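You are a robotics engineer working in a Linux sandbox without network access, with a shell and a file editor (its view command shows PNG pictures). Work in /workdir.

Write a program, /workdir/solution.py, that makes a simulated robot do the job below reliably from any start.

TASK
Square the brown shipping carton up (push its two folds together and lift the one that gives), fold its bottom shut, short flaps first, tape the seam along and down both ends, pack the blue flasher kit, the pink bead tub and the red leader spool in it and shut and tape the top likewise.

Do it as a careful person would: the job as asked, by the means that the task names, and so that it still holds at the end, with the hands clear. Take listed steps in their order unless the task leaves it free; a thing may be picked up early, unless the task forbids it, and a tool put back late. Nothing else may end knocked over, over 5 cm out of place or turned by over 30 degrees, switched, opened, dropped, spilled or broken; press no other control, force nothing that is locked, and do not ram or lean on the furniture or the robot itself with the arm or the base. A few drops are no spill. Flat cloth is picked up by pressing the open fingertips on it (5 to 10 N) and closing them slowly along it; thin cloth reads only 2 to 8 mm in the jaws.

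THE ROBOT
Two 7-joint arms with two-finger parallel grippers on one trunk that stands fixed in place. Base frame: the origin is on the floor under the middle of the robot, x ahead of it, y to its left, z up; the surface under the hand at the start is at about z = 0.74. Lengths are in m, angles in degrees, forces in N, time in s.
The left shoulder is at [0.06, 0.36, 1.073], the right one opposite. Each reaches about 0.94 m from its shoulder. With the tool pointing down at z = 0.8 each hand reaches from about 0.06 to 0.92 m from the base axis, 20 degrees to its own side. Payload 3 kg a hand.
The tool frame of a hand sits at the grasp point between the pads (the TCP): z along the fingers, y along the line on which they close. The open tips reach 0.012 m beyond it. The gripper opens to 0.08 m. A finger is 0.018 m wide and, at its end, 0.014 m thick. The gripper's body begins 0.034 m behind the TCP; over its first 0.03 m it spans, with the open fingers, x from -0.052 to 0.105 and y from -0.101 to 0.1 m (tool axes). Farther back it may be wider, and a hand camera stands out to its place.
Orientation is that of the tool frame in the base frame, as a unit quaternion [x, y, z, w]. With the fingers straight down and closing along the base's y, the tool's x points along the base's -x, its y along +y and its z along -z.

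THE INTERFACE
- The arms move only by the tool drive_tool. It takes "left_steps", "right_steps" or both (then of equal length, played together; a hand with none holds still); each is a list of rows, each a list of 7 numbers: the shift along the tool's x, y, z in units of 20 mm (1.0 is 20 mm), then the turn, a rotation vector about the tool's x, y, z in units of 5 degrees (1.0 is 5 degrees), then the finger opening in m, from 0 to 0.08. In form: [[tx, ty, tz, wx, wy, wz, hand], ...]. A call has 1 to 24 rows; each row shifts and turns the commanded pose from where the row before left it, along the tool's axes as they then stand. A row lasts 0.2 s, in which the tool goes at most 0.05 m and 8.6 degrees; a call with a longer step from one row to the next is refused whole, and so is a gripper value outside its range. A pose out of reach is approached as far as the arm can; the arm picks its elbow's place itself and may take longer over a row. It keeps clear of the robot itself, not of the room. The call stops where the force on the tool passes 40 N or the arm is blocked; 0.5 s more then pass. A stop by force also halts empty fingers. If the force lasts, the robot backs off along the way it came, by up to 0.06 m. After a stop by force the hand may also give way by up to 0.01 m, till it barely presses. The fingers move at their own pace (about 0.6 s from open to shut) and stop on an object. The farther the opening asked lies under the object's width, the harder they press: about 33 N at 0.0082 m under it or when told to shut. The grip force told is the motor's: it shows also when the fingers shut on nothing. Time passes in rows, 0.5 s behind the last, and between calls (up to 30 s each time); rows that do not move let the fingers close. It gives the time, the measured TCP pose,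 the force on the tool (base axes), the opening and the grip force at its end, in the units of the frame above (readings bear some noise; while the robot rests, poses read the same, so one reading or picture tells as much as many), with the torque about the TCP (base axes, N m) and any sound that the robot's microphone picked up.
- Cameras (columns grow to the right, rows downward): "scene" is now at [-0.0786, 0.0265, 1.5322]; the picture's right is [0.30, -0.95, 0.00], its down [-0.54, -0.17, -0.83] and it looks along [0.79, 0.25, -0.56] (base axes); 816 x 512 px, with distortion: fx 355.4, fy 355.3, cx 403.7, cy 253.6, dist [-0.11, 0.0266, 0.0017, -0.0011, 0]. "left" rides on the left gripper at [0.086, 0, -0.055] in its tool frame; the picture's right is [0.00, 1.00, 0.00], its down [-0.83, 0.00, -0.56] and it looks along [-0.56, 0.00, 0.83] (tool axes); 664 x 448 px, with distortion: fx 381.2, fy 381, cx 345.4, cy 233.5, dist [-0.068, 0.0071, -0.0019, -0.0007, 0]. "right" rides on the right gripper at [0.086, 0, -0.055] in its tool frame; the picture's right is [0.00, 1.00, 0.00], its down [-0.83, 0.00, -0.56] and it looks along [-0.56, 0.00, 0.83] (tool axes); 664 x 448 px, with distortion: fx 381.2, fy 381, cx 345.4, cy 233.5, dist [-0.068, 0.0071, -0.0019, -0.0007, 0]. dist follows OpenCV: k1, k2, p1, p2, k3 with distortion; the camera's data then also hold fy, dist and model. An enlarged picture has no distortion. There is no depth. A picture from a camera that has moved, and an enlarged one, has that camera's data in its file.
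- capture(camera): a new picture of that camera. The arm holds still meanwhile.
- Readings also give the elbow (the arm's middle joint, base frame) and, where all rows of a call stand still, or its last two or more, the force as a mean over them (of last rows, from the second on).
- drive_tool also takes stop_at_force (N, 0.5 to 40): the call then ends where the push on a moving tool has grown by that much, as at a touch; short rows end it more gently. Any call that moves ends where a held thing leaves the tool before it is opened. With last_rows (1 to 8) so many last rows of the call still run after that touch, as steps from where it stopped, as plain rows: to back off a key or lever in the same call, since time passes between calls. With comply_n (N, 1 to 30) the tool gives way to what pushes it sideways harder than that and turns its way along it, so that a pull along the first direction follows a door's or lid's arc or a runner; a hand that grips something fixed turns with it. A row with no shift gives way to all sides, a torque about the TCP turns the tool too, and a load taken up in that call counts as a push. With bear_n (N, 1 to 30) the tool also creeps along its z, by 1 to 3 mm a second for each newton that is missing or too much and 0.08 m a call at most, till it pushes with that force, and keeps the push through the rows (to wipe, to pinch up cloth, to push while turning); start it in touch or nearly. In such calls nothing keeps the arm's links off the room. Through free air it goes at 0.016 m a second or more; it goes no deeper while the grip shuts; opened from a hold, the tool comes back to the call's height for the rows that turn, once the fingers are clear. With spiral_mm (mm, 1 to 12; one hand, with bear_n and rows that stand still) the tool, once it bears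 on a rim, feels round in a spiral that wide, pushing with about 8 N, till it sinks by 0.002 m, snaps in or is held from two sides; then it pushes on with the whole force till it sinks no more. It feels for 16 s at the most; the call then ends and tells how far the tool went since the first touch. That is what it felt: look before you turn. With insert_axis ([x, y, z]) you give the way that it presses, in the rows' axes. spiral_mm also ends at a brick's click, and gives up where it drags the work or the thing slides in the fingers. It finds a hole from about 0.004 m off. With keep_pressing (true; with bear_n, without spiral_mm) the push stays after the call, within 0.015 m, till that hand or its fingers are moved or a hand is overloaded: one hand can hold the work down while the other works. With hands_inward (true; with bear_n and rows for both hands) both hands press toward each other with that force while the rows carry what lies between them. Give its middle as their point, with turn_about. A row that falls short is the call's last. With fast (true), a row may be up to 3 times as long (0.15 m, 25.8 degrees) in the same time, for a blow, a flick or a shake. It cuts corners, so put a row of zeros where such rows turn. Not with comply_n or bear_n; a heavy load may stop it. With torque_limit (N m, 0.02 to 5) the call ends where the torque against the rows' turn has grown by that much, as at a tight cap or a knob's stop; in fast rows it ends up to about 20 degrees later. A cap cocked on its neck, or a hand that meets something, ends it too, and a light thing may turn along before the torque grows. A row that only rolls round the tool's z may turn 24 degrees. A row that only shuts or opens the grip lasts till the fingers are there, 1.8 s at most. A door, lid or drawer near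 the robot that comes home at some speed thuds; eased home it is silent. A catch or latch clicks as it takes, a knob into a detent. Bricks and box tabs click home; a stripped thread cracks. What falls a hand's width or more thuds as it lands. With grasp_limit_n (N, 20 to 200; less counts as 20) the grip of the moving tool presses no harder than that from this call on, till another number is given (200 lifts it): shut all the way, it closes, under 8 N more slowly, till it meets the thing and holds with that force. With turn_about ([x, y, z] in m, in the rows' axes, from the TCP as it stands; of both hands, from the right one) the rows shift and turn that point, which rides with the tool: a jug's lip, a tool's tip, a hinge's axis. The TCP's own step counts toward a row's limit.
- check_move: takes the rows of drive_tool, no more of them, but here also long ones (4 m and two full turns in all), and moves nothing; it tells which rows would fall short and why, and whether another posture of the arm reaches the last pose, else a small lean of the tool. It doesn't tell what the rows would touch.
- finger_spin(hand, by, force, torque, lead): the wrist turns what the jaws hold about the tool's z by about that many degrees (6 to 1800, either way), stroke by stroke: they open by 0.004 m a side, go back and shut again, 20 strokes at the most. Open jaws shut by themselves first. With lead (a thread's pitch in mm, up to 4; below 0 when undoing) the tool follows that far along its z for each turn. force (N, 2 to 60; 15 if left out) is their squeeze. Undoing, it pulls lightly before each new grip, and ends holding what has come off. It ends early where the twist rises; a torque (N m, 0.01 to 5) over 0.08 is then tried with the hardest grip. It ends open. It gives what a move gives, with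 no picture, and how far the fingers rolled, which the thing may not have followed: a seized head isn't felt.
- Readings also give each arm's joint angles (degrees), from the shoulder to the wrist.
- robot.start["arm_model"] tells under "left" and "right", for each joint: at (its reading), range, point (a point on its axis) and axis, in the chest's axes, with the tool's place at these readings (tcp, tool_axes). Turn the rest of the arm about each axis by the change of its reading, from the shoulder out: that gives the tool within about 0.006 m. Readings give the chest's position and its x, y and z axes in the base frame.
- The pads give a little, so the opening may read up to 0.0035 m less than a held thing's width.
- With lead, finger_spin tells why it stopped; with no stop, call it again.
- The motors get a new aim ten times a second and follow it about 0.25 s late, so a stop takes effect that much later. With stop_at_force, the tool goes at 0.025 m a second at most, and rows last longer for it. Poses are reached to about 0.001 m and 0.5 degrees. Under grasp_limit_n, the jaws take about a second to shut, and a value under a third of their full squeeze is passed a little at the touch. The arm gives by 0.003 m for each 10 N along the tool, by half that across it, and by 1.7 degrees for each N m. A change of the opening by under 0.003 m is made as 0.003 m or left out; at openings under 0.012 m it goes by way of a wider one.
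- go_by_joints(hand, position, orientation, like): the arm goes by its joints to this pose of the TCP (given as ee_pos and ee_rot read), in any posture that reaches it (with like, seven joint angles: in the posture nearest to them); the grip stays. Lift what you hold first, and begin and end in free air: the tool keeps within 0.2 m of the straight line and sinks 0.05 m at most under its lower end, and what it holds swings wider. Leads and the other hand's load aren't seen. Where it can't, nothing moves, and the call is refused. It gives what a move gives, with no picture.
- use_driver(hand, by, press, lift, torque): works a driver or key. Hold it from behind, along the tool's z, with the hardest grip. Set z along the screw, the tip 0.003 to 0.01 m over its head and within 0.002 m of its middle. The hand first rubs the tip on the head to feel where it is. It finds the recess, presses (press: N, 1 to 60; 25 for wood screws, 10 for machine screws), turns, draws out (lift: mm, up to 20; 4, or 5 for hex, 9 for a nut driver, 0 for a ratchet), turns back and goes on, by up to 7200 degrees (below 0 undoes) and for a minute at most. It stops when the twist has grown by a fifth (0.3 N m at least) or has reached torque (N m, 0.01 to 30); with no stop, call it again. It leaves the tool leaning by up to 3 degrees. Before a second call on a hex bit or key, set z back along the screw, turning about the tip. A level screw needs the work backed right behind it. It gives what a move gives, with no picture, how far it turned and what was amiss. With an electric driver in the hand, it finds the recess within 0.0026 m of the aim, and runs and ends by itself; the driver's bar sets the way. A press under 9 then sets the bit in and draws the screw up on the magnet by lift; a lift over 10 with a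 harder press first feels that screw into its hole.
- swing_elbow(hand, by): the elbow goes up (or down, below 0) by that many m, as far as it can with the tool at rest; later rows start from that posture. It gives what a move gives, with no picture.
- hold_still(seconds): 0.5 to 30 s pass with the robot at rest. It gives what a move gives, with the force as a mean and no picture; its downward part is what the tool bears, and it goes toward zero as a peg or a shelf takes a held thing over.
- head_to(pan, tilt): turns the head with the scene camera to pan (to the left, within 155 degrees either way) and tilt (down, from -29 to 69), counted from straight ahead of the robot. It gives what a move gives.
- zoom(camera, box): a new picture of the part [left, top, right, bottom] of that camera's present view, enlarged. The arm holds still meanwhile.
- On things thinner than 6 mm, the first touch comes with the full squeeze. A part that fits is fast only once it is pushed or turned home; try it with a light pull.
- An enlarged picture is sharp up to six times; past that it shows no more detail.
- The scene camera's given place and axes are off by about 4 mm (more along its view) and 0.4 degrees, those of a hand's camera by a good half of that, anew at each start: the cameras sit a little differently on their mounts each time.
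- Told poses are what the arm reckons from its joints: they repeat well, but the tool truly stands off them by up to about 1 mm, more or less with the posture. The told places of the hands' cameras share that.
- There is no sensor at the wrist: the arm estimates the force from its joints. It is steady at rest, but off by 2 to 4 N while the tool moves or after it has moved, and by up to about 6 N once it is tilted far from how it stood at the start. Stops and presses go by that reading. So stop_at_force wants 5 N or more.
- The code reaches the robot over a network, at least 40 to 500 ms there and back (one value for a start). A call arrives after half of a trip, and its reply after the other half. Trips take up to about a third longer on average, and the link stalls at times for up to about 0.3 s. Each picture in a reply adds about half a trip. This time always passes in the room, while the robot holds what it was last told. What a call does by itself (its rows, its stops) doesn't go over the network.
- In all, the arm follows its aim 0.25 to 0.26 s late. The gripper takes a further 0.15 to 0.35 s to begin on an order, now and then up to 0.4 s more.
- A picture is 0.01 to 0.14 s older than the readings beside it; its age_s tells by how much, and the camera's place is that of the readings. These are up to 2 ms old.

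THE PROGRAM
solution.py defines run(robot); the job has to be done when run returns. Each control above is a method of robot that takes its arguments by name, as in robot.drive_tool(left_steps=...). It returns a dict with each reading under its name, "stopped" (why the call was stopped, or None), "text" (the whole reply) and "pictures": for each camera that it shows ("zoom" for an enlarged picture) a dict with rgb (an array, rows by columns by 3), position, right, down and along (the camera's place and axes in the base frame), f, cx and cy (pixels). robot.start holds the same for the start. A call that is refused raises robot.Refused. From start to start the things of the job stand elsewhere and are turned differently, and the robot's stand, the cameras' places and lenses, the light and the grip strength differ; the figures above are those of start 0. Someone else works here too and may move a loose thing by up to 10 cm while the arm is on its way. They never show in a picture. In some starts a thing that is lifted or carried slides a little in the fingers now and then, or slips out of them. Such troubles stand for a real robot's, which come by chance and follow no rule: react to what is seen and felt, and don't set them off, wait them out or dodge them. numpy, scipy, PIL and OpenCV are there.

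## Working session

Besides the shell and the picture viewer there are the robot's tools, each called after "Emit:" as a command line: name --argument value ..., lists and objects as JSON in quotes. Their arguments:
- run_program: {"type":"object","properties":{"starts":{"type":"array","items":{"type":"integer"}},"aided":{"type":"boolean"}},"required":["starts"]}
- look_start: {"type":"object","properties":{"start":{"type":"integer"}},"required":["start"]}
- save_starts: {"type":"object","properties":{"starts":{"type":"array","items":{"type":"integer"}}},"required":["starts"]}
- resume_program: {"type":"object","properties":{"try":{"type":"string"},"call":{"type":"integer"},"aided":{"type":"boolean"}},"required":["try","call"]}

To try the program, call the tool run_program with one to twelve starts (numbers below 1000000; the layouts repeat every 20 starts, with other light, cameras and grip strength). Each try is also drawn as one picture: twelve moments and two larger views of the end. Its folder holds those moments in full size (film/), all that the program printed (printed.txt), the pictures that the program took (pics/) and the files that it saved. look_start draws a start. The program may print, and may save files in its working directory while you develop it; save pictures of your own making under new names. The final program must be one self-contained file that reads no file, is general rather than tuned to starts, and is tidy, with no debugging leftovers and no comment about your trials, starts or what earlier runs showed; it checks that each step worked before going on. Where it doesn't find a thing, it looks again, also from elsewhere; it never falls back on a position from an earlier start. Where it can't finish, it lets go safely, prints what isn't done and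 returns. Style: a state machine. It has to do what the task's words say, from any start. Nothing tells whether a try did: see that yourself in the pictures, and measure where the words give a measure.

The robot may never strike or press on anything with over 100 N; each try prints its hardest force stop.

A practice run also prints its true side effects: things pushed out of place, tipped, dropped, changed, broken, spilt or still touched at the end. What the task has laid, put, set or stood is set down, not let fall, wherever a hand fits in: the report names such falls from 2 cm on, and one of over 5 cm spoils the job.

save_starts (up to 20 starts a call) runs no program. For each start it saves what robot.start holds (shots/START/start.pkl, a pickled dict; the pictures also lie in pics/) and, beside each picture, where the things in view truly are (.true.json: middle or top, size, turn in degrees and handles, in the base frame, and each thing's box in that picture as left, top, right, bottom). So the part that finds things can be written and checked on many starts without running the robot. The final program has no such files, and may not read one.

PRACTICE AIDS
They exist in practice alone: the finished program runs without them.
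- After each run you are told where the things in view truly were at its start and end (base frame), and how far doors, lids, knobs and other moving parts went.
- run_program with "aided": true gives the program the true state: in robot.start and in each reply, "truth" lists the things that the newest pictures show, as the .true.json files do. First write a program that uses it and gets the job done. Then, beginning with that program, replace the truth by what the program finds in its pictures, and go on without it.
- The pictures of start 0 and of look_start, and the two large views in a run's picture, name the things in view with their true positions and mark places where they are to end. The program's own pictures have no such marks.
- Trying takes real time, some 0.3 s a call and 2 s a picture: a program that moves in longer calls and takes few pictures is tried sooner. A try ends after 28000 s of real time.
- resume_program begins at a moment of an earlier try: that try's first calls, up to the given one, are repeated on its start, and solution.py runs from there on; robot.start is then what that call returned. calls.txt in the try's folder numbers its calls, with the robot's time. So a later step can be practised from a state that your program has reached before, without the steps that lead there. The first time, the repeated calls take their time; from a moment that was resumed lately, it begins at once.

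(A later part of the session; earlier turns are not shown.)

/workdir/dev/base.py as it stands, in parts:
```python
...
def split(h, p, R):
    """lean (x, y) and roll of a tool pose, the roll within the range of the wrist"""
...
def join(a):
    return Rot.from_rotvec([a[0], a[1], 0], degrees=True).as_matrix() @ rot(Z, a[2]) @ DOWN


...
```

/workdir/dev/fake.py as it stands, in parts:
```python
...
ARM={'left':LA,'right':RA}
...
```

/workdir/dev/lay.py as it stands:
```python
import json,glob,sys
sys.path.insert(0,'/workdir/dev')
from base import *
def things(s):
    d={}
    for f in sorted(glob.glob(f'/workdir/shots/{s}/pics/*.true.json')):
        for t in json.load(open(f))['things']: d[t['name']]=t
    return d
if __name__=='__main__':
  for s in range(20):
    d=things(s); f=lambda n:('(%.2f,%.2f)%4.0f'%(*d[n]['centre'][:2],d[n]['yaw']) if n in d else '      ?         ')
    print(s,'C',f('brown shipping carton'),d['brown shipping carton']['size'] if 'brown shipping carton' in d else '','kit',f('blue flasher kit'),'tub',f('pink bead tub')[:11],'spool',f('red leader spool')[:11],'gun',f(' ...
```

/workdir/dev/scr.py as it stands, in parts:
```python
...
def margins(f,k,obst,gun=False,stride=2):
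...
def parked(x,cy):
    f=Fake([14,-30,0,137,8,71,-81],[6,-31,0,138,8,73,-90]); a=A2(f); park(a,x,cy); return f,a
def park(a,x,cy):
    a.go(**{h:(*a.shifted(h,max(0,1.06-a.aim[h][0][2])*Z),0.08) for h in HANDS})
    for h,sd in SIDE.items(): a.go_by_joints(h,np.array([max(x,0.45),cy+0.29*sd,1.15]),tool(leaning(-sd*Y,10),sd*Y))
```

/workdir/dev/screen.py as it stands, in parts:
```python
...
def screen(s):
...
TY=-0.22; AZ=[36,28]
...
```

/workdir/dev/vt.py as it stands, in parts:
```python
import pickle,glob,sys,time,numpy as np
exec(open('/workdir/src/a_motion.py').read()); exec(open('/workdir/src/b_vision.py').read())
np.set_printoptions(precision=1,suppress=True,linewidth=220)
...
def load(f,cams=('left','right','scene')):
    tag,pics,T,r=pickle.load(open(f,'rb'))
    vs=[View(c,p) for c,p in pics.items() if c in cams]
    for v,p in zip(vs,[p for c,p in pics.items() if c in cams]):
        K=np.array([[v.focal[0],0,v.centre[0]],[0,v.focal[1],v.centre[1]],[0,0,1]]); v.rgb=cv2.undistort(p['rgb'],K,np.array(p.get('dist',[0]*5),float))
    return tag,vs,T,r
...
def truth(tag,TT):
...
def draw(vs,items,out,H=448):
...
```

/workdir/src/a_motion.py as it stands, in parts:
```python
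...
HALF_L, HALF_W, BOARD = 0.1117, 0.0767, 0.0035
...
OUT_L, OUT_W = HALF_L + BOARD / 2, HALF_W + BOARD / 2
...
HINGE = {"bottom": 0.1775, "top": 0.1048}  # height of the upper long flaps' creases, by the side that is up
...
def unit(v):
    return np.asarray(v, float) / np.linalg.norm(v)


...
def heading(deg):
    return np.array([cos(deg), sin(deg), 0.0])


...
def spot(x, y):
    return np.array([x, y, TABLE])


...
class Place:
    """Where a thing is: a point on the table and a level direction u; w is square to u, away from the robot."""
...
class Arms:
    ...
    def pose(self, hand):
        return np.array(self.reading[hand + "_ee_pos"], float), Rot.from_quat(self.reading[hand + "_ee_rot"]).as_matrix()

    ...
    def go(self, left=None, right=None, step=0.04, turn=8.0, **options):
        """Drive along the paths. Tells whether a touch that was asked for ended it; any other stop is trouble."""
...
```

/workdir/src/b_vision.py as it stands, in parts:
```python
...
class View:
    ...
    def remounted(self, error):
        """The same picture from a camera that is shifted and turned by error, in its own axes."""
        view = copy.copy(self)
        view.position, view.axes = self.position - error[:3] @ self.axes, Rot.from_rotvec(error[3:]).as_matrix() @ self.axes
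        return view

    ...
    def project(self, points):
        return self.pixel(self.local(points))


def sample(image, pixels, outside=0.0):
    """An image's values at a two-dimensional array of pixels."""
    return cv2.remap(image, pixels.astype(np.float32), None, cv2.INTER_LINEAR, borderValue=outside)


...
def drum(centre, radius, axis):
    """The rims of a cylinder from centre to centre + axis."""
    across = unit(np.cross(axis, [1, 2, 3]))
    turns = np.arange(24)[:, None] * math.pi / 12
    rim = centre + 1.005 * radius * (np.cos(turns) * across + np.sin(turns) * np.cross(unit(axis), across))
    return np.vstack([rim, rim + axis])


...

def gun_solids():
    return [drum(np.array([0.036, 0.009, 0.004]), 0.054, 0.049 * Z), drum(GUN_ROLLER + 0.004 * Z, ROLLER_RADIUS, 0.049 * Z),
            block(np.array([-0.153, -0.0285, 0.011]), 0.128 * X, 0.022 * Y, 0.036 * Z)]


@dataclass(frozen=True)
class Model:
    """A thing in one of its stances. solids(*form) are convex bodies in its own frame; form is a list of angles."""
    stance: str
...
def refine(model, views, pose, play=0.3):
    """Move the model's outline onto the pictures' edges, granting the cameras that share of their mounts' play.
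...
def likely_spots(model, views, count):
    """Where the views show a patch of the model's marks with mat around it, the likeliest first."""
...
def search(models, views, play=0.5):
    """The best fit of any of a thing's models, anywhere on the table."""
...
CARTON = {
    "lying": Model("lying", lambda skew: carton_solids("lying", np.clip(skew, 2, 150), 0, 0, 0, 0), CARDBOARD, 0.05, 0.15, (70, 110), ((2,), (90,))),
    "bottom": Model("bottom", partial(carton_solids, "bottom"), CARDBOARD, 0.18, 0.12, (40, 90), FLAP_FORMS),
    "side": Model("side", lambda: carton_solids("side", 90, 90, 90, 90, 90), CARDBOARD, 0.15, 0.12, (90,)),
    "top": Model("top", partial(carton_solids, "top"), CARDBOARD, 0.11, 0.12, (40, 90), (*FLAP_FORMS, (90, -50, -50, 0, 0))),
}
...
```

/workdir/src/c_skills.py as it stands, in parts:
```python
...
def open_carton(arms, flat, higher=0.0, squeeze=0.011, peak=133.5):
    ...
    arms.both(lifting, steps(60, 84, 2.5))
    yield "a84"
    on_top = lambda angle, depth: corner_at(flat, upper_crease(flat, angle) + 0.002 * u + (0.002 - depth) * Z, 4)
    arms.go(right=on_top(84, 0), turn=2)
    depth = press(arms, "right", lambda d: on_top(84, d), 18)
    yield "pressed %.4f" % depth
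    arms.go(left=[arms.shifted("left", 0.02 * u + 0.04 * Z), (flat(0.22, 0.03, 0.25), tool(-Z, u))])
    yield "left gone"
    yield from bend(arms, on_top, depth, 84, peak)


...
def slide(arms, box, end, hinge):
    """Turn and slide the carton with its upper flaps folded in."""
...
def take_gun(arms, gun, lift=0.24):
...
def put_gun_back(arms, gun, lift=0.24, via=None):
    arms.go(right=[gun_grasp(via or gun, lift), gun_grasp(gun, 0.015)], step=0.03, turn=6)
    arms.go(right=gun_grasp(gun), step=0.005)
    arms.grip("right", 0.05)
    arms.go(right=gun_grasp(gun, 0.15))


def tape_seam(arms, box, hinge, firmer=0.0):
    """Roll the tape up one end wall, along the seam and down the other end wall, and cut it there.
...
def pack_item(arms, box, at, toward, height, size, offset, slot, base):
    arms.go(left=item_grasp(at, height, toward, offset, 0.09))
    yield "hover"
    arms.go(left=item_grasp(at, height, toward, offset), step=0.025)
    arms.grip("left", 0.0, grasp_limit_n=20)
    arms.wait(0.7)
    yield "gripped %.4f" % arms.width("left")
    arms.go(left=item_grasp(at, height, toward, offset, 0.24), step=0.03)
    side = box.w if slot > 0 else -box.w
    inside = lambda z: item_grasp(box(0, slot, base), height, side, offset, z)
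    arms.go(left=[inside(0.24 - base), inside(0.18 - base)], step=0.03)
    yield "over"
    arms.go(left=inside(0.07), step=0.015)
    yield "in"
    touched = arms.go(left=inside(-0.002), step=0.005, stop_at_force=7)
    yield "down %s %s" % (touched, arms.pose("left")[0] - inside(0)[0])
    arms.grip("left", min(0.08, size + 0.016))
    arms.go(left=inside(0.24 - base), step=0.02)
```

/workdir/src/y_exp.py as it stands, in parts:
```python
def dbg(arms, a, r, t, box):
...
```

View /tmp/a.png

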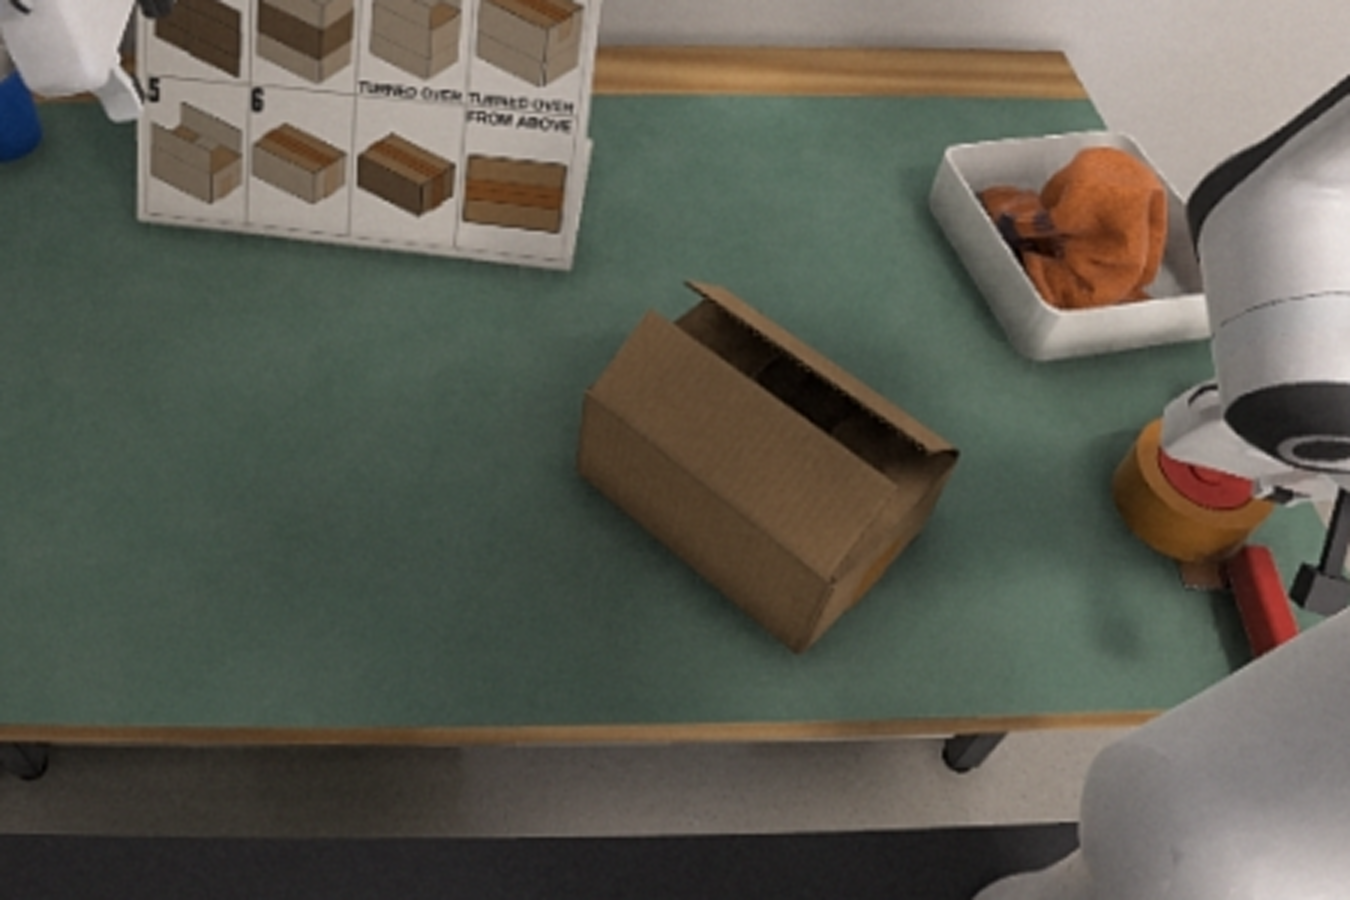

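```bash
cd /workdir; cat runs/066_start8/pics/431_zoom.json | tr -d ' \n'; echo; cat runs/066_start8/pics/437_scene.json | tr -d ' \n'; echo; python3 -c "
import cv2;print(cv2.imread('runs/066_start8/pics/431_zoom.png').shape)"; cat dev/fake.py dev/scr.py dev/screen.py; grep -l check_move runs/*/calls.txt | head
```

```text
{"position":[-0.0862,-0.0,1.5091],"right":[-0.0002,-1.0,0.0],"down":[-0.7658,0.0002,-0.6431],"along":[0.6431,-0.0001,-0.7658],"f":828.0,"cx":397.1,"cy":316.1,"age_s":0.02}
{"position":[-0.0863,-0.0,1.5091],"right":[-0.0003,-1.0,0.0],"down":[-0.7658,0.0002,-0.6431],"along":[0.6431,-0.0002,-0.7658],"f":393.5,"cx":403.7,"cy":253.6,"fy":393.3,"dist":[-0.11,0.0266,0.0017,-0.0011,0],"model":"radial","age_s":0.027}
(510, 816, 3)
import sys; sys.path.insert(0,'/workdir/dev')
import numpy as np, math
from scipy.spatial.transform import Rotation as Rot
from kin import LA,RA
ARM={'left':LA,'right':RA}
class Fake:
    W=0.3; centre=0.0
    def __init__(s,ql,qr):
        s.q={'left':np.array(ql,float),'right':np.array(qr,float)}; s.aim={h:ARM[h].fk(s.q[h])[:2] for h in ARM}
        s.open={'left':0.08,'right':0.08}; s.trace=[]; s.t=0; s.start=s.reply()
    def reply(s,text=''):
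        r={'stopped':None,'text':text,'t':s.t}
        for h in ARM:
            p,R,P,_=ARM[h].fk(s.q[h])
            r.update({h+'_ee_pos':p,h+'_ee_rot':Rot.from_matrix(R).as_quat(),h+'_force':np.zeros(3),h+'_torque':np.zeros(3),h+'_gripper_width':s.open[h],h+'_grip_force':0,h+'_joint angles':list(s.q[h].round(1)),h+'_elbow':P[3]})
        return r
    def step(s,h,p,R):
        A=ARM[h]; q=s.q[h]
        for k in range(5):
            x,Rx,P,ax=A.fk(q)
            e=np.r_[p-x,s.W*Rot.from_matrix(R@Rx.T).as_rotvec()]
            if np.abs(e).max()<2e-4: break
            J=np.vstack([np.cross(ax,x-P).T,s.W*ax.T])
            for _ in range(2):
                d=J.T@np.linalg.solve(J@J.T+1e-4*np.eye(6),e)
                n=np.abs(d).max()
                if n>0.3:d*=0.3/n
                over=(q+np.degrees(d)<A.rng[:,0])|(q+np.degrees(d)>A.rng[:,1])
                if not over.any(): break
                J=J*~over
            q=np.clip(q+np.degrees(d),A.rng[:,0],A.rng[:,1])
        s.q[h]=q; x,Rx,P,_=A.fk(q)
        return np.linalg.norm(p-x)+0.1*Rot.from_matrix(R@Rx.T).magnitude()
    def drive_tool(s,left_steps=None,right_steps=None,**kw):
        rows={h:r for h,r in (('left',left_steps),('right',right_steps)) if r}; bad=''
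        for k in range(len(next(iter(rows.values())))):
            for h,r in rows.items():
                p,R=s.aim[h]; r=np.array(r[k]); assert np.linalg.norm(r[:3])<=2.5 and np.linalg.norm(r[3:6])<=1.72,r
                s.aim[h]=(p+R@r[:3]*0.02,R@Rot.from_rotvec(r[3:6]*5,degrees=True).as_matrix()); s.open[h]=r[6]
                if s.step(h,*s.aim[h])>0.003: bad=h+' out of reach'
            s.trace.append({h:(s.q[h].copy(),s.open[h]) for h in ARM}); s.t+=0.2
        s.t+=0.7
        return s.reply(bad)
    def go_by_joints(s,hand,position,orientation,like):
        R=Rot.from_quat(orientation).as_matrix(); q0=s.q[hand]; s.q[hand]=np.array(like,float)
        for _ in range(5): s.step(hand,np.array(position),R)
        q1=s.q[hand]; s.aim[hand]=(np.array(position),R)
        for k in np.linspace(0,1,8):
            s.q[hand]=q0+(q1-q0)*k; s.trace.append({h:(s.q[h].copy(),s.open[h]) for h in ARM})
        s.t+=3
        return s.reply()
    def hold_still(s,seconds): s.t+=seconds; return s.reply()
if __name__=='__main__':
    np.set_printoptions(precision=1,suppress=True)
    exec(open('/workdir/src/a_motion.py').read()); exec(open('/workdir/src/c_skills.py').read())
    f=Fake([-11.7,-15.5,29.8,122.6,18.5,68.6,-79.0],[-11.3,-16.9,-0.5,125.1,9.9,73.9,-104.7]); a=Arms(f)
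    gun=Place(spot(0.625,-0.405),heading(7))
    list(take_gun(a,gun))
    for t in tape_seam(a,Place(spot(0.542,-0.129),heading(23)),0.1775): print(t[:5],f.q['left'],f.q['right'])
    put_gun_back(a,gun); print(f.q,'\n true [-34.3, 23.3, 79.8, 120.7, -20.2, 30.6, -12.6] [-20.9, 10.4, 13.6, 130.7, -3.7, 39.2, -11.7]')
    f=Fake([-27.9,14.4,72.1,121.4,-3.0,28.9,-24.4],[-20.9, 10.4, 13.6, 130.7, -3.7, 39.2, -11.7]); a=Arms(f)
    a.both(lambda s, _: (np.array([0.515, -0.134 + 0.29 * s, 1.15]), tool(leaning(-s * Y, 10), s * Y), 0.08), [0])
    for t in f.trace[::2]: print(t['left'][0],t['right'][0],LA.fk(t['left'][0])[2][3]*100)
    print('true row 10 [-82.2, 24.8, 116.8, 124.6, -14.3, 56.1, -42.2] [-22.3, -11.5, 11.6, 129.5, 10.4, 63.2, -81.3]',LA.fk([-82.2, 24.8, 116.8, 124.6, -14.3, 56.1, -42.2])[2][3]*100)
import sys,pickle; sys.path.insert(0,'/workdir/dev')
from fake import *
from lay import things
import col
from multiprocessing import Pool
from scipy.spatial import cKDTree
exec(open('/workdir/src/a_motion.py').read()); exec(open('/workdir/src/c_skills.py').read())
EDGE=[.395,.295,.345,.395,.345,.345,.345,.395,.245,.245,.345,.245,.295,.245,.295,.295,.295,.245,.395,.245]
class A2(Arms):
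    k=0
    def torque(s,h): s.k+=1; return np.array([s.k*0.1,-s.k*0.1,0])
    def force(s,h): s.k+=1; return np.array([0,0,s.k*2.])
HP={g:np.vstack([v[::7] for v in col.hand(g).values()]) for g in (0,0.04,0.08)}
_a=np.linspace(0,6.28,24)
GP=np.vstack([[[0.036+0.054*np.cos(t),0.009+0.054*np.sin(t),z] for t in _a for z in (-0.025,0.025)],[[0.1415+0.012*np.cos(t),-0.0505+0.012*np.sin(t),z] for t in _a[::3] for z in (-0.025,0.025)],col._box([-0.153,-0.028,-0.017],[-0.02,-0.007,0.017],0.02)])
def seg(a,b,n=8): return np.linspace(a,b,n)
def cloud(h,q,o,gun=False):
    p,R,P,_=ARM[h].fk(q); H=HP[min(HP,key=lambda g:abs(g-o))]
    if gun and h=='right' and o==0: H=np.vstack([H,(GP-GUN_GRIP)@GUN_HOLD])
    return H@R.T+p,np.vstack([seg(P[1],P[3]),seg(P[3],P[5]),seg(P[5],P[6],3),seg(P[6]-0.04*R[:,2],p-0.16*R[:,2],3)]),P
def leaf(c,yaw):
    R=rot(Z,yaw+90)@rot(Y,26.8); c=spot(*c[:2])+rot(Z,yaw+90)@[-0.0965+0.067,0,0.1325]
    return c,R,np.array([0.003,0.21,0.149])
def cyl(P,c,r,h):
    q=np.c_[np.hypot(*(P-c)[:,:2].T)-r,P[:,2]-TABLE-h]
    return (np.linalg.norm(np.maximum(q,0),axis=1)+np.minimum(q.max(1),0)).min()
ALL=[things(s) for s in range(20)]
def margins(f,k,obst,gun=False,stride=2):
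    m={h:(99,0) for h in ARM}; ey=0; aa=9; ob={}; tb=9
    for t in f.trace[k::stride]:
        C={h:cloud(h,*t[h],gun) for h in ARM}
        for h in ARM:
            d=np.minimum(t[h][0]-ARM[h].rng[:,0],ARM[h].rng[:,1]-t[h][0]); m[h]=min(m[h],(d.min(),d.argmin()+1))
            for n,b in obst.items(): ob[n]=min(ob.get(n,(9,)),(b(C[h][0]),h[0]),(b(C[h][1])-0.055,h[0]+'arm'))
            tb=min(tb,C[h][1][:,2].min()-0.055-TABLE)
        ey=max(ey,C['left'][2][3][1]); L,R=C['left'],C['right']
        aa=min(aa,cKDTree(L[0]).query(R[0])[0].min(),cKDTree(L[1]).query(R[1])[0].min()-0.11,cKDTree(L[0]).query(R[1])[0].min()-0.055,cKDTree(L[1]).query(R[0])[0].min()-0.055)
    return m,ey,aa,tb,ob
def parked(x,cy):
    f=Fake([14,-30,0,137,8,71,-81],[6,-31,0,138,8,73,-90]); a=A2(f); park(a,x,cy); return f,a
def park(a,x,cy):
    a.go(**{h:(*a.shifted(h,max(0,1.06-a.aim[h][0][2])*Z),0.08) for h in HANDS})
    for h,sd in SIDE.items(): a.go_by_joints(h,np.array([max(x,0.45),cy+0.29*sd,1.15]),tool(leaning(-sd*Y,10),sd*Y))
import sys; sys.path.insert(0,'/workdir/dev')
from scr import *
def screen(s):
    T=ALL[s]; S=pickle.load(open(f'/workdir/shots/{s}/start.pkl','rb')); edge=EDGE[s]
    if 'brown shipping carton' not in T:
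        w=T['brown shipping carton front top flap']; T['brown shipping carton']={'centre':np.array(w['centre'])-0.089*heading(azimuth(w['axis'])+90),'yaw':azimuth(w['axis'])}
    T.setdefault('red tape gun',{'centre':[0.49,-0.33,0.769],'yaw':10,'size':[0.307,0.125,0.058]})
    T.setdefault('carton leaflet',{'centre':[edge+0.53,-0.1,0],'yaw':-88})
    pl=lambda n:Place(spot(*T[n]['centre'][:2]),heading(T[n]['yaw']))
    f=Fake(S['left_joint angles'],S['right_joint angles']); a=A2(f); out=[]
    boxo=lambda b:(lambda P:col.sd(P,*b))
    k=T['blue flasher kit']; kb=(np.array(k['centre']),rot(Z,k['yaw']),np.array(k['size'])/2)
    home=pl('red tape gun')
    obst={'kit':boxo(kb),'tub':lambda P:cyl(P,pl('pink bead tub').at,0.026,0.034),'spool':lambda P:cyl(P,pl('red leader spool').at,0.028,0.032),
      'leaf':boxo(leaf(T['carton leaflet']['centre'],T['carton leaflet']['yaw'])),'tray':boxo((spot(edge+0.43,home.at[1]-0.28)+0.05*Z,np.eye(3),np.array([0.1,0.11,0.05])))}
    def gun_at(g):
        G=cKDTree(GP@gun_axes(g).T+g(z=GUN_HEIGHT)); obst['gun']=lambda P:min(cyl(P,g.at+gun_axes(g)@[0.036,0.009,0],0.054,0.058),G.query(P)[0].min())
    lane=min(0.2,pl('pink bead tub').at[1]-0.026,pl('red leader spool').at[1]-0.028,kb[0][1]-np.abs(kb[1][1])@kb[2])
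    yf=cy=min(lane-0.28,-0.11)
    aside=Place(spot(edge+0.13,yf-0.45),heading(5))
    work=Place(spot(max(edge+0.12,0.45),cy),Y); tx=np.interp(edge,[0.245,0.395],[0.395,0.525]); tape=Place(spot(tx,-0.12),heading(np.interp(edge,[0.245,0.395],[46,26])))
    def play(name,*gens,skip=()):
        k=len(f.trace); msg=[]
        try:
            for g in gens:
                for _ in (g() or ()): pass
        except Trouble as e: msg.append('TROUBLE %s'%e)
        m,ey,aa,tb,ob=margins(f,k,{n:o for n,o in obst.items() if n not in skip},'gun' in skip)
        msg+=['%s j%d %.0f'%(h[0],v[1],v[0]) for h,v in m.items() if v[0]<5]
        if ey>0.41: msg.append('elbow %.2f'%ey)
        if aa<0.006: msg.append('arms %.0f'%(aa*1000))
        if tb<0.02: msg.append('table %.0f'%(tb*1000))
        msg+=['%s-%s %.0f'%(v[1],n,v[0]*1000) for n,v in ob.items() if v[0]<0.011]
        if msg: out.append(name+': '+', '.join(msg))
    look=lambda:park(a,work.at[0],cy)
    play('aside',look,lambda:take_gun(a,home,0.015),lambda:put_gun_back(a,aside,0.015,Place(spot(aside.at[0],home.at[1]-0.03),home.u)),skip=('gun',)); gun_at(aside)
    flat=pl('brown shipping carton'); flat.u=-flat.u
    b=Place(spot(max(edge+0.15,0.46),yf),Y)
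    play('drag',look,lambda:drag(a,flat,b))
    play('open',look,lambda:open_carton(a,b))
    play('stand',look,lambda:tip_over(a,b(0,-0.035,0.135),replace(b,at=b(0,0.1255)),replace(work,at=work(0,-OUT_W)),90,10))
    def shut(up,start):
        H=HINGE[up]
        play(up+' short',look,lambda:fold_short_flaps(a,work,H))
        if start: play('raise',look,lambda:raise_long_flaps(a,work,H))
        play(up+' long',look,lambda:fold_long_flaps(a,work,H,start))
        play(up+' slide',look,lambda:slide(a,work,tape,H))
        play(up+' tape',look,lambda:take_gun(a,aside),lambda:tape_seam(a,tape,H),lambda:put_gun_back(a,aside),skip=('gun',))
    shut('bottom',0)
    play('back',look,lambda:slide(a,tape,work,HINGE['bottom']))
    xb=max(edge+0.05,0.40); b=work
    play('lay',look,lambda:tip_over(a,b(0,0.055,0.16),replace(b,at=b(0,-OUT_W)),Place(spot(xb+0.179,cy),Y),-90,-78))
    b=Place(spot(xb+0.179-0.1255,cy),Y)
    play('upright',look,lambda:tip_over(a,b(0,0.033,0.135),replace(b,at=b(0,-0.0533)),replace(work,at=work(0,OUT_W)),-90,-70))
    play('spread',look,lambda:spread_long_flaps(a,work,HINGE['top']))
    ITEMS={'blue flasher kit':(0.03,0.05),'pink bead tub':(0.034,0.052),'red leader spool':(0.032,0.056)}
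    for k,(name,slot,base,offset) in enumerate((('blue flasher kit',-0.002,0.004,0.014),('pink bead tub',-0.03,0.034,0),('red leader spool',0.03,0.034,0))):
        it=pl(name); toward=-X if k else it.u*np.sign(it.u@heading(200)); obst.pop(name.split()[-1])
        play(name[-4:],look,lambda:pack_item(a,work,it.at,toward,*ITEMS[name],offset,slot,base))
    shut('top',-14)
    play('away',look,lambda:slide(a,tape,Place(spot(tx+0.02,max(-0.11,home.at[1]+0.26)),heading(55)),HINGE['top']))
    play('home',look,lambda:take_gun(a,aside,0.015),lambda:put_gun_back(a,home,0.015,Place(spot(aside.at[0],home.at[1]-0.03),home.u)),skip=('gun',))
    return '%d (%.2f yf %.2f aside %.2f): '%(s,edge,yf,aside.at[1])+' | '.join(out)
TY=-0.22; AZ=[36,28]
if __name__=='__main__':
    with Pool(2) as P:
        for r in P.imap(screen,[int(x) for x in sys.argv[1:]] or range(20)): print(r,flush=True)
runs/004_start0/calls.txt
```

```bash
cd /workdir; cp -r src src_gen_backup; grep -n check_move runs/004_start0/calls.txt | head -3; grep -n -A8 -i "check" runs/004_start0/printed.txt | cut -c1-400 | head -40; tail -5 runs/066_start3/log.txt | cut -c1-400
python3 - <<'E'
import re
p='/workdir/src/c_skills.py'; s=open(p).read()
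s=s.replace('yield from ','')
s='\n'.join(l for l in s.split('\n') if not l.strip().startswith(('yield ','dbg(')))
s=s.replace("    touched = arms.go(left=inside(-0.002)","    arms.go(left=inside(-0.002)")
open(p,'w').write(s)
p='/workdir/dev/screen.py'; s=open(p).read()
s=s.replace("yf=cy=min(lane-0.28,-0.11)","yf=min(lane-0.28,-0.11); cy=max(yf,np.interp(edge,[0.295,0.395],[-0.22,-0.16]))")
s=s.replace("aside=Place(spot(edge+0.13,yf-0.45),heading(5))","aside=Place(spot(edge+0.15,yf-0.45),heading(-20)); via=Place(spot(edge+0.16,home.at[1]-0.09),heading(-5))")
s=s.replace("tx=np.interp(edge,[0.245,0.395],[0.395,0.525]); tape=Place(spot(tx,-0.12),heading(np.interp(edge,[0.245,0.395],[46,26])))","tape=Place(spot(np.interp(edge,[0.245,0.395],[0.42,0.525]),np.interp(edge,[0.295,0.395],[-0.21,TY])),heading(np.interp(edge,[0.245,0.395],[45,25])))")
s=s.replace("Place(spot(aside.at[0],home.at[1]-0.03),home.u)","via").replace("Place(spot(tx+0.02,max(-0.11,home.at[1]+0.26)),heading(55))","Place(spot(work.at[0],max(cy,home.at[1]+0.27)),Y)")
s=s.replace("TY=-0.22; AZ=[36,28]","import os; TY=float(os.environ.get('TY',-0.21))")
open(p,'w').write(s)
E
sed -i "s/def force(s,h): s.k+=1; return np.array(\[0,0,s.k\*2.\])/def force(s,h): s.k+=1; return np.array([0,0,s.k%6*4.])/" dev/scr.py
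cd dev; time python3 screen.py 0 3 7 18 2 13
```

```text
13:13 24.7 s check_move
[128] hover: L[2. 2. 0.] R[-1. -0. -1.] E0.29,-0.35 C[0.45, -0.118, 0.866] y-94 t90 bbf=50 fbf=52 lbf=88 lw=89 rbf=88
[130] pinched: L[2. 7. 2.] R[-2. -7. -1.] E0.26,-0.35 C[0.458, -0.112, 0.866] y-97 t90 bbf=57 fbf=52 lbf=88 lw=89 rbf=88
[131] moved: L[4. 4. 1.] R[-3. -2.  1.] E0.18,-0.37 C[0.501, -0.143, 0.867] y-158 t90 bbf=58 fbf=52 lbf=87 lw=90 rbf=88
  stop 133 None ['left hand out of reach, approached as far as the arm can: row 3 (row 3: the arm is stretched; short by 0.004 m and 0.0 degrees)'] [2.5 1.1 0.2] [-0.2  0.2 -0.2] [ 0.6635 -0.1815  0.9108] [ 0.4139 -0.3055  0.9116]
TROUBLE a pose is out of reach 133 [31.8, 73.9, 14.2, 26.8, 14.1, 80.2, -34.7] [-2.3, -10.0, -3.5, 159.1, 56.9, 51.0, 20.2] C[0.502, -0.143, 0.866] y-158 t90 bbf=55 fbf=52 lbf=87 lw=90 rbf=88
0 (0.40 yf -0.18 aside -0.63): bottom slide: TROUBLE a pose is out of reach | bottom tape: TROUBLE a pose is out of reach | back: TROUBLE a pose is out of reach | lay: TROUBLE a pose is out of reach | upright: TROUBLE a pose is out of reach | spread: TROUBLE a pose is out of reach |  kit: TROUBLE a pose is out of reach |  tub: TROUBLE a pose is out of reach | pool: TROUBLE a pose is out of reach | top short: TROUBLE a pose is out of reach | raise: TROUBLE a pose is out of reach | top long: TROUBLE a pose is out of reach | top slide: TROUBLE a pose is out of reach | top tape: TROUBLE a pose is out of reach | away: TROUBLE a pose is out of reach | home: TROUBLE a pose is out of reach
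3 (0.40 yf -0.12 aside -0.57): bottom slide: TROUBLE a pose is out of reach | bottom tape: TROUBLE a pose is out of reach | back: TROUBLE a pose is out of reach | lay: TROUBLE a pose is out of reach | upright: TROUBLE a pose is out of reach | spread: TROUBLE a pose is out of reach |  kit: TROUBLE a pose is out of reach |  tub: TROUBLE a pose is out of reach | pool: TROUBLE a pose is out of reach | top short: TROUBLE a pose is out of reach | raise: TROUBLE a pose is out of reach | top long: TROUBLE a pose is out of reach | top slide: TROUBLE a pose is out of reach | top tape: TROUBLE a pose is out of reach | away: TROUBLE a pose is out of reach | home: TROUBLE a pose is out of reach
7 (0.40 yf -0.11 aside -0.56): bottom slide: TROUBLE a pose is out of reach | bottom tape: TROUBLE a pose is out of reach | back: TROUBLE a pose is out of reach | lay: TROUBLE a pose is out of reach | upright: TROUBLE a pose is out of reach | spread: TROUBLE a pose is out of reach |  kit: TROUBLE a pose is out of reach |  tub: TROUBLE a pose is out of reach | pool: TROUBLE a pose is out of reach | top short: TROUBLE a pose is out of reach | raise: TROUBLE a pose is out of reach | top long: TROUBLE a pose is out of reach | top slide: TROUBLE a pose is out of reach | top tape: TROUBLE a pose is out of reach | away: TROUBLE a pose is out of reach | home: TROUBLE a pose is out of reach
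18 (0.40 yf -0.21 aside -0.66): bottom slide: TROUBLE a pose is out of reach | bottom tape: TROUBLE a pose is out of reach | back: TROUBLE a pose is out of reach | lay: TROUBLE a pose is out of reach | upright: TROUBLE a pose is out of reach | spread: TROUBLE a pose is out of reach |  kit: TROUBLE a pose is out of reach |  tub: TROUBLE a pose is out of reach | pool: TROUBLE a pose is out of reach | top short: TROUBLE a pose is out of reach | raise: TROUBLE a pose is out of reach | top long: TROUBLE a pose is out of reach | top slide: TROUBLE a pose is out of reach | top tape: TROUBLE a pose is out of reach | away: TROUBLE a pose is out of reach | home: TROUBLE a pose is out of reach
2 (0.34 yf -0.17 aside -0.62):  kit: l-leaf 4
13 (0.24 yf -0.15 aside -0.60): bottom tape: r j4 4 | top tape: r j4 5
real	0m10.653s
user	0m20.609s
sys	0m0.134s
```

```bash
cd /workdir/dev; for t in -0.18 -0.16 -0.14; do echo TY $t; TY=$t python3 screen.py 0 3 7 18 2 4 | cut -c1-300; done
```

```text
TY -0.18
0 (0.40 yf -0.18 aside -0.63): bottom tape: TROUBLE a pose is out of reach | back: TROUBLE a pose is out of reach | lay: TROUBLE a pose is out of reach | upright: TROUBLE a pose is out of reach | spread: TROUBLE a pose is out of reach |  kit: TROUBLE a pose is out of reach |  tub: TROUBLE a pose is 
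3 (0.40 yf -0.12 aside -0.57): bottom tape: TROUBLE a pose is out of reach | back: TROUBLE a pose is out of reach | lay: TROUBLE a pose is out of reach | upright: TROUBLE a pose is out of reach | spread: TROUBLE a pose is out of reach |  kit: TROUBLE a pose is out of reach |  tub: TROUBLE a pose is 
7 (0.40 yf -0.11 aside -0.56): bottom tape: TROUBLE a pose is out of reach | back: TROUBLE a pose is out of reach | lay: TROUBLE a pose is out of reach | upright: TROUBLE a pose is out of reach | spread: TROUBLE a pose is out of reach |  kit: TROUBLE a pose is out of reach |  tub: TROUBLE a pose is 
18 (0.40 yf -0.21 aside -0.66): bottom tape: TROUBLE a pose is out of reach | back: TROUBLE a pose is out of reach | lay: TROUBLE a pose is out of reach | upright: TROUBLE a pose is out of reach | spread: TROUBLE a pose is out of reach |  kit: TROUBLE a pose is out of reach |  tub: TROUBLE a pose is
2 (0.34 yf -0.17 aside -0.62):  kit: l-leaf 4
4 (0.34 yf -0.19 aside -0.64): 
TY -0.16
0 (0.40 yf -0.18 aside -0.63): bottom tape: r j4 4 | top tape: r j4 4
3 (0.40 yf -0.12 aside -0.57): bottom tape: r j4 4 | top tape: r j4 4
7 (0.40 yf -0.11 aside -0.56): bottom tape: r j4 4 | top tape: r j4 4
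18 (0.40 yf -0.21 aside -0.66): bottom tape: r j4 4 | top tape: r j4 4
2 (0.34 yf -0.17 aside -0.62):  kit: l-leaf 4 | top tape: TROUBLE a pose is out of reach
4 (0.34 yf -0.19 aside -0.64): 
TY -0.14
0 (0.40 yf -0.18 aside -0.63): bottom tape: r j4 2 | top tape: r j4 2
3 (0.40 yf -0.12 aside -0.57): bottom tape: r j4 2 | top tape: r j4 2
7 (0.40 yf -0.11 aside -0.56): bottom tape: r j4 2 | top tape: r j4 2
18 (0.40 yf -0.21 aside -0.66): bottom tape: r j4 2 | top tape: r j4 2
2 (0.34 yf -0.17 aside -0.62):  kit: l-leaf 4 | top tape: TROUBLE a pose is out of reach, r j6 1 | away: TROUBLE a pose is out of reach, r j5 0 | home: TROUBLE a pose is out of reach, r j5 0
4 (0.34 yf -0.19 aside -0.64): 
```

```bash
cd /workdir/dev; cat > k8.py <<'E'
from scr import *
import traceback
def trial(x,y,az,up,edge,verbose=False):
    f,a=parked(max(edge+0.12,0.45),-0.16); work=Place(spot(max(edge+0.12,0.45),-0.16),Y); tape=Place(spot(x,y),heading(az)); aside=Place(spot(edge+0.15,-0.6),heading(-20)); H=HINGE[up]
    rec=[]; orig=f.drive_tool
    def dt(**kw):
        k=len(f.trace); r=orig(**kw); fr=[s for s in traceback.extract_stack() if s.name in('slide','tape_seam','take_gun','put_gun_back','carry')]
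        q={h:np.array([t[h][0] for t in f.trace[k:]]) for h in ARM}
        rec.append(('/'.join('%s%d'%(s.name[:4],s.lineno) for s in fr),q['left'][:,3].min(),np.minimum(q['right']-RA.rng[:,0],RA.rng[:,1]-q['right']).min(0),r['text'])); return r
    f.drive_tool=dt; k=len(f.trace); msg=''
    try:
        slide(a,work,tape,H); park(a,work.at[0],-0.16); k=len(f.trace); take_gun(a,aside); tape_seam(a,tape,H); put_gun_back(a,aside)
    except Trouble as e: msg='T'
    if verbose:
        for r in rec:
            if r[1]<62 or r[2].min()<14 or r[3]: print(r[0],'Lj4 %.0f'%r[1],r[2].round(0),r[3])
    m,ey,aa,tb,ob=margins(f,k,{},True)
    return '%s L%.0f R%.0f(j%d) aa%.0f'%(msg,min(r[1] for r in rec),m['right'][0],m['right'][1],aa*1000)
if __name__=='__main__':
    print(RA.rng.T)
    for up in HINGE: print(up,trial(0.525,-0.16,25,up,0.395,True))
E
python3 k8.py; grep -n "" ../src/c_skills.py | sed -n '262,312p' | cut -c1-150
```

```text
[[-164.  -99. -164.    6. -164.  -33. -209.]
 [ 164.   99.  164.  174.  164.  179.  119.]]
slid139/carr117 Lj4 60 [158.  75. 157.  16.  99.  80.  97.] 
slid139/carr118 Lj4 60 [162.  90. 157.  16.  98.  80.  97.] 
slid139/carr119 Lj4 55 [161.  88. 157.  13.  98.  80.  97.] 
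slid139/carr120 Lj4 49 [160.  75. 158.  13. 104.  85.  86.] 
 Lj4 27 [158.  66. 159.  15. 112.  94.  75.] 
tape312 Lj4 121 [149.  69. 151.   6. 106.  78. 128.] 
tape314 Lj4 121 [147.  67. 147.   4. 112.  77. 143.] 
tape315 Lj4 121 [149.  72. 145.   4. 112.  78. 154.] 
tape317 Lj4 121 [152.  78. 146.   5. 109.  81. 156.] 
tape317 Lj4 121 [153.  78. 150.   7. 107.  82. 151.] 
tape317 Lj4 121 [154.  77. 151.   8. 106.  82. 146.] 
tape317 Lj4 121 [155.  77. 153.  10. 105.  82. 140.] 
tape317 Lj4 121 [155.  78. 154.  12. 104.  83. 135.] 
tape320 Lj4 121 [151.  69. 155.  10. 105.  79. 117.] 
bottom  L27 R4(j4) aa9
slid139/carr117 Lj4 60 [158.  68. 155.  19.  88.  75. 110.] 
slid139/carr118 Lj4 60 [161.  93. 155.  19.  88.  74. 111.] 
slid139/carr119 Lj4 54 [160.  93. 155.  17.  88.  75. 111.] 
slid139/carr120 Lj4 53 [159.  88. 156.  13.  93.  78.  99.] 
 Lj4 27 [156.  66. 157.  13. 103.  85.  75.] 
tape312 Lj4 121 [153.  84. 158.  13. 100.  85.  98.] 
tape312 Lj4 121 [149.  83. 153.   6. 105.  85. 140.] 
tape314 Lj4 121 [147.  83. 151.   4. 111.  84. 157.] 
tape315 Lj4 121 [149.  89. 151.   5. 109.  84. 139.] 
tape317 Lj4 121 [150.  96. 151.   9. 106.  86. 141.] 
tape317 Lj4 121 [152.  94. 153.   9. 105.  87. 159.] 
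tape317 Lj4 121 [153.  92. 154.  10. 104.  87. 159.] 
tape317 Lj4 121 [154.  91. 156.  11. 104.  88. 153.] 
tape317 Lj4 121 [154.  91. 157.  13. 103.  88. 147.] 
tape320 Lj4 121 [152.  82. 156.   9. 103.  86. 128.] 
tape321 Lj4 120 [152.  81. 156.  13. 112.  75.  99.] 
top  L27 R5(j4) aa9
262:    arms.wait(0.7)
263:    arms.go(right=gun_grasp(gun, lift), step=0.03)
264:
265:
266:def put_gun_back(arms, gun, lift=0.24, via=None):
267:    arms.go(right=[gun_grasp(via or gun, lift), gun_grasp(gun, 0.015)], step=0.03, turn=6)
268:    arms.go(right=gun_grasp(gun), step=0.005)
269:    arms.grip("right", 0.05)
270:    arms.go(right=gun_grasp(gun, 0.15))
271:
272:
273:def tape_seam(arms, box, hinge, firmer=0.0):
274:    """Roll the tape up one end wall, along the seam and down the other end wall, and cut it there.
275:
276:    The roller is pressed on the walls by twisting the hand. A weak grip yields to that, so it has to go on twisting.
277:    """
278:    top, t, length = hinge + BOARD / 2, -box.u, 2 * OUT_L
279:    in_hand = GUN_ROLLER - GUN_GRIP
280:    twist = np.interp(arms.reading["right_grip_force"], [21, 26, 32], [15, 6, 0]) + firmer
281:
282:    def gun(along, z, lean, twisted=0.0, aside=0.0):
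283:        """The roller's middle from the seam's start; lean tips the handle back."""
284:        G = tool(box.w, t * sin(lean) - Z * cos(lean))
285:        return box(OUT_L - along, aside, top + z) - G @ in_hand, rot(box.w, -twisted) @ G @ GUN_HOLD, 0.0
286:
287:    def roll(*path, step=0.005, turn=2.0):
288:        arms.sounds.clear()
289:        arms.go(right=[gun(*p) for p in path], step=step, turn=turn)
290:
291:    def on_both_flaps(z, opening):
292:        return box(-0.03, 0, top + 0.012 + z), tool(-Z, rot(Z, -10) @ t), opening
293:
294:    def on_near_flap(z):
295:        R = tool(rot(box.w, -12) @ leaning(box.w, 27), -box.w)
296:        return box(0, -0.06, top + z) - R @ [0.009, 0, 0.012], R, 0.0
297:
298:    arms.go(left=[on_both_flaps(0.2, 0.06), on_both_flaps(0.11, 0.06)])
299:    arms.go(left=on_both_flaps(0.06, 0.06))
300:    arms.go(left=on_both_flaps(0.02, 0.06), step=0.008)
301:    arms.go(left=[on_both_flaps(0.008, 0.035), on_both_flaps(-0.012, 0.035)], step=0.003)
302:    arms.go(right=[gun(0.01, 0.25 - top, 0, 0, 0.17), gun(-0.04, 0.03, 4, 0, 0.03), gun(-0.03, -TAPE_DOWN, 4)], step=0.03, turn=6)
303:    roll((-0.008, -TAPE_DOWN, 4), (-0.008, -TAPE_DOWN, 4, 3 + 0.4 * twist), (-0.008, 0.002, 4, 3.5 + twist), step=0.004, turn=1)
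304:    clear = ROLLER_RADIUS + 0.006 + 0.0006 * twist
305:    roll((-0.008, clear - 0.008, 4, 3), (0.008, clear, 4))
306:    depth = press(arms, "right", lambda d: gun(0.008, clear - d, 4), 11, 0.03)
307:    in_hand = in_hand + (clear - depth - 0.0075) * X  # the gun does not always sit alike in the fingers
308:    roll((0.03, 0.008, 0))
309:    p, R = arms.aim["left"]
310:    arms.go(left=[(p + 0.045 * Z, R), (p + 0.06 * Z - 0.09 * box.w, R), on_near_flap(0.04), on_near_flap(0.008)])
311:    arms.go(left=on_near_flap(-0.006), step=0.003)
312:    roll((0.12, 0.008, -10), (length - 0.03, 0.0065, -45), (length - 0.005, 0.006, -60), step=0.007, turn=4)
```

```bash
cd /workdir/dev; python3 - <<'E'
p='/workdir/src/b_vision.py'; s=open(p).read()
a=s.index("def gun_solids"); b=s.index("@dataclass(frozen=True)")
s=s[:a]+'''def gun_solids():
    """The roll, and the handle in three lengths, since a hand's camera may stand over it."""
    section = [(-0.0165 + y * a, 0.028 + z * b) for y in (-1, 1) for z in (-1, 1) for a, b in ((0.011, 0.013), (0.007, 0.017))]
    handle = [np.array([(x, y, z) for x in ends for y, z in section]) for ends in ((-0.151, -0.1), (-0.1, -0.07), (-0.07, -0.025))]
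    return [drum(np.array([0.036, 0.01, 0.0045]), 0.0535, 0.0485 * Z), *handle]


'''+s[b:]
open(p,'w').write(s)
E
cat > v12.py <<'E'
from vt import *
rows=[]
for f in sorted(glob.glob('../runs/0[67]*/look_*_back.pkl'))+sorted(glob.glob('../runs/07*/look_*_end.pkl')):
    tag,vs,T,r=load(f); up='bottom' if 'bottom' in tag or '071' in f else 'top'
    s=search([CARTON[up]],vs,1.0); _,_,m=refine(s.model,vs,s.pose,1.0); vs=[v.remounted(m[v.camera]) for v in vs]
    box=s.place; top=HINGE[up]+BOARD/2; W=np.arange(-0.05,0.0501,0.001); parts=[]; cls=[]
    for normal,pts in ((box.u,[box(OUT_L,0,top-d) for d in np.arange(0.07,0,-0.001)]),(Z,[box(u,0,top) for u in np.arange(OUT_L,-OUT_L,-0.001)]),(-box.u,[box(-OUT_L,0,top-d) for d in np.arange(0,0.07,0.001)])):
        pts=np.array(pts); v=max(vs,key=lambda v:normal@unit(v.position-pts.mean(0)))
        px=v.project(pts[None]+W[:,None,None]*box.w); parts.append(sample(v.rgb,px)[:,:,::-1])
        ch=sample(v.chroma.astype(np.float32),px); d=ch[...,0]-ch[...,1]; ref=np.median(d[np.abs(W)>0.038]); cls.append(np.repeat(np.clip((d-ref)*255/0.6,0,255)[...,None],3,-1).astype(np.uint8))
    im=np.ascontiguousarray(np.hstack(parts+cls)); cv2.putText(im,f[8:-4].replace('look_','')+' %.2f %.0f %.0f'%(s.fit,*s.pose[4:6]),(2,10),0,0.35,(255,255,0),1); rows.append(im)
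if len(rows)%2: rows.append(rows[0]*0)
cv2.imwrite('/tmp/a.png',np.vstack([np.hstack(rows[k:k+2]) for k in range(0,len(rows),2)]))
E
python3 v12.py
```

```text
(no output)
```

View /tmp/a.png

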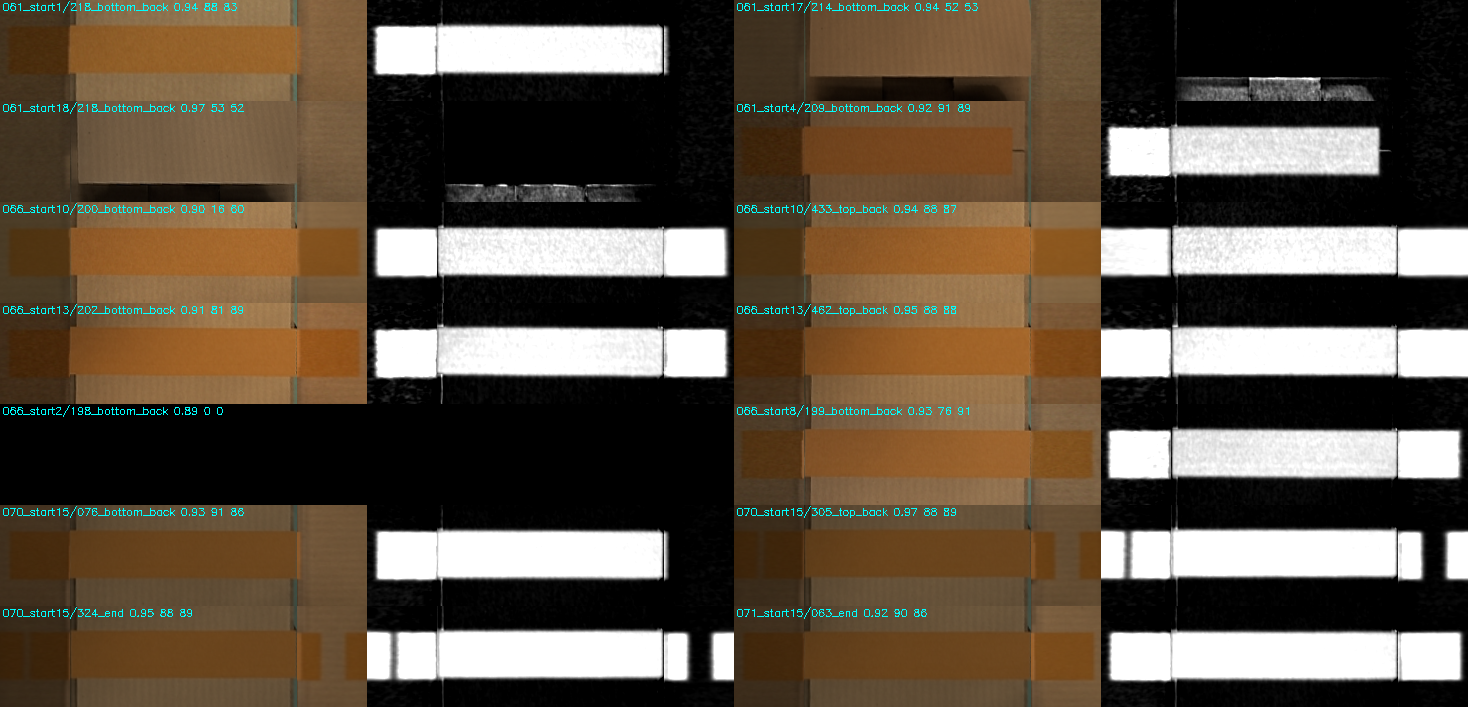

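```bash
cd /workdir/dev; cat > v13.py <<'E'
from vt import *
rows=[]
for f in ('../runs/066_start2/look_198_bottom_back.pkl','../runs/066_start10/look_200_bottom_back.pkl'):
    tag,vs,T,r=load(f); m=CARTON['bottom']; print(truth(tag,T)*[1000,1000,1,1,1,1,1,1])
    for at in likely_spots(m,vs,3): print(at*1000)
    s=search([m],vs,1.0); print(s.pose*[1000,1000,1,1,1,1,1,1],s.fit); rows.append(draw(vs,[(m,s.pose)],None,400))
cv2.imwrite('/tmp/a.png',np.vstack(rows))
E
python3 v13.py
```

```text
[ 465.  -169.5   90.    90.1   90.2   90.2   89.8   89.8]
[ 995. -320.]
[ 505. -160.]
[785. -90.]
[1047.7 -380.8   89.   180.4    0.     0.     0.     0. ] 0.8872180451127819
[ 464.5 -123.5   89.7   90.2   90.3   90.3   90.    90. ]
[ 495. -110.]
[965. 140.]
[ 495. -290.]
[ 461.6 -126.9   89.5   89.9   16.    59.9   82.4   82.6] 0.901213171577123
```

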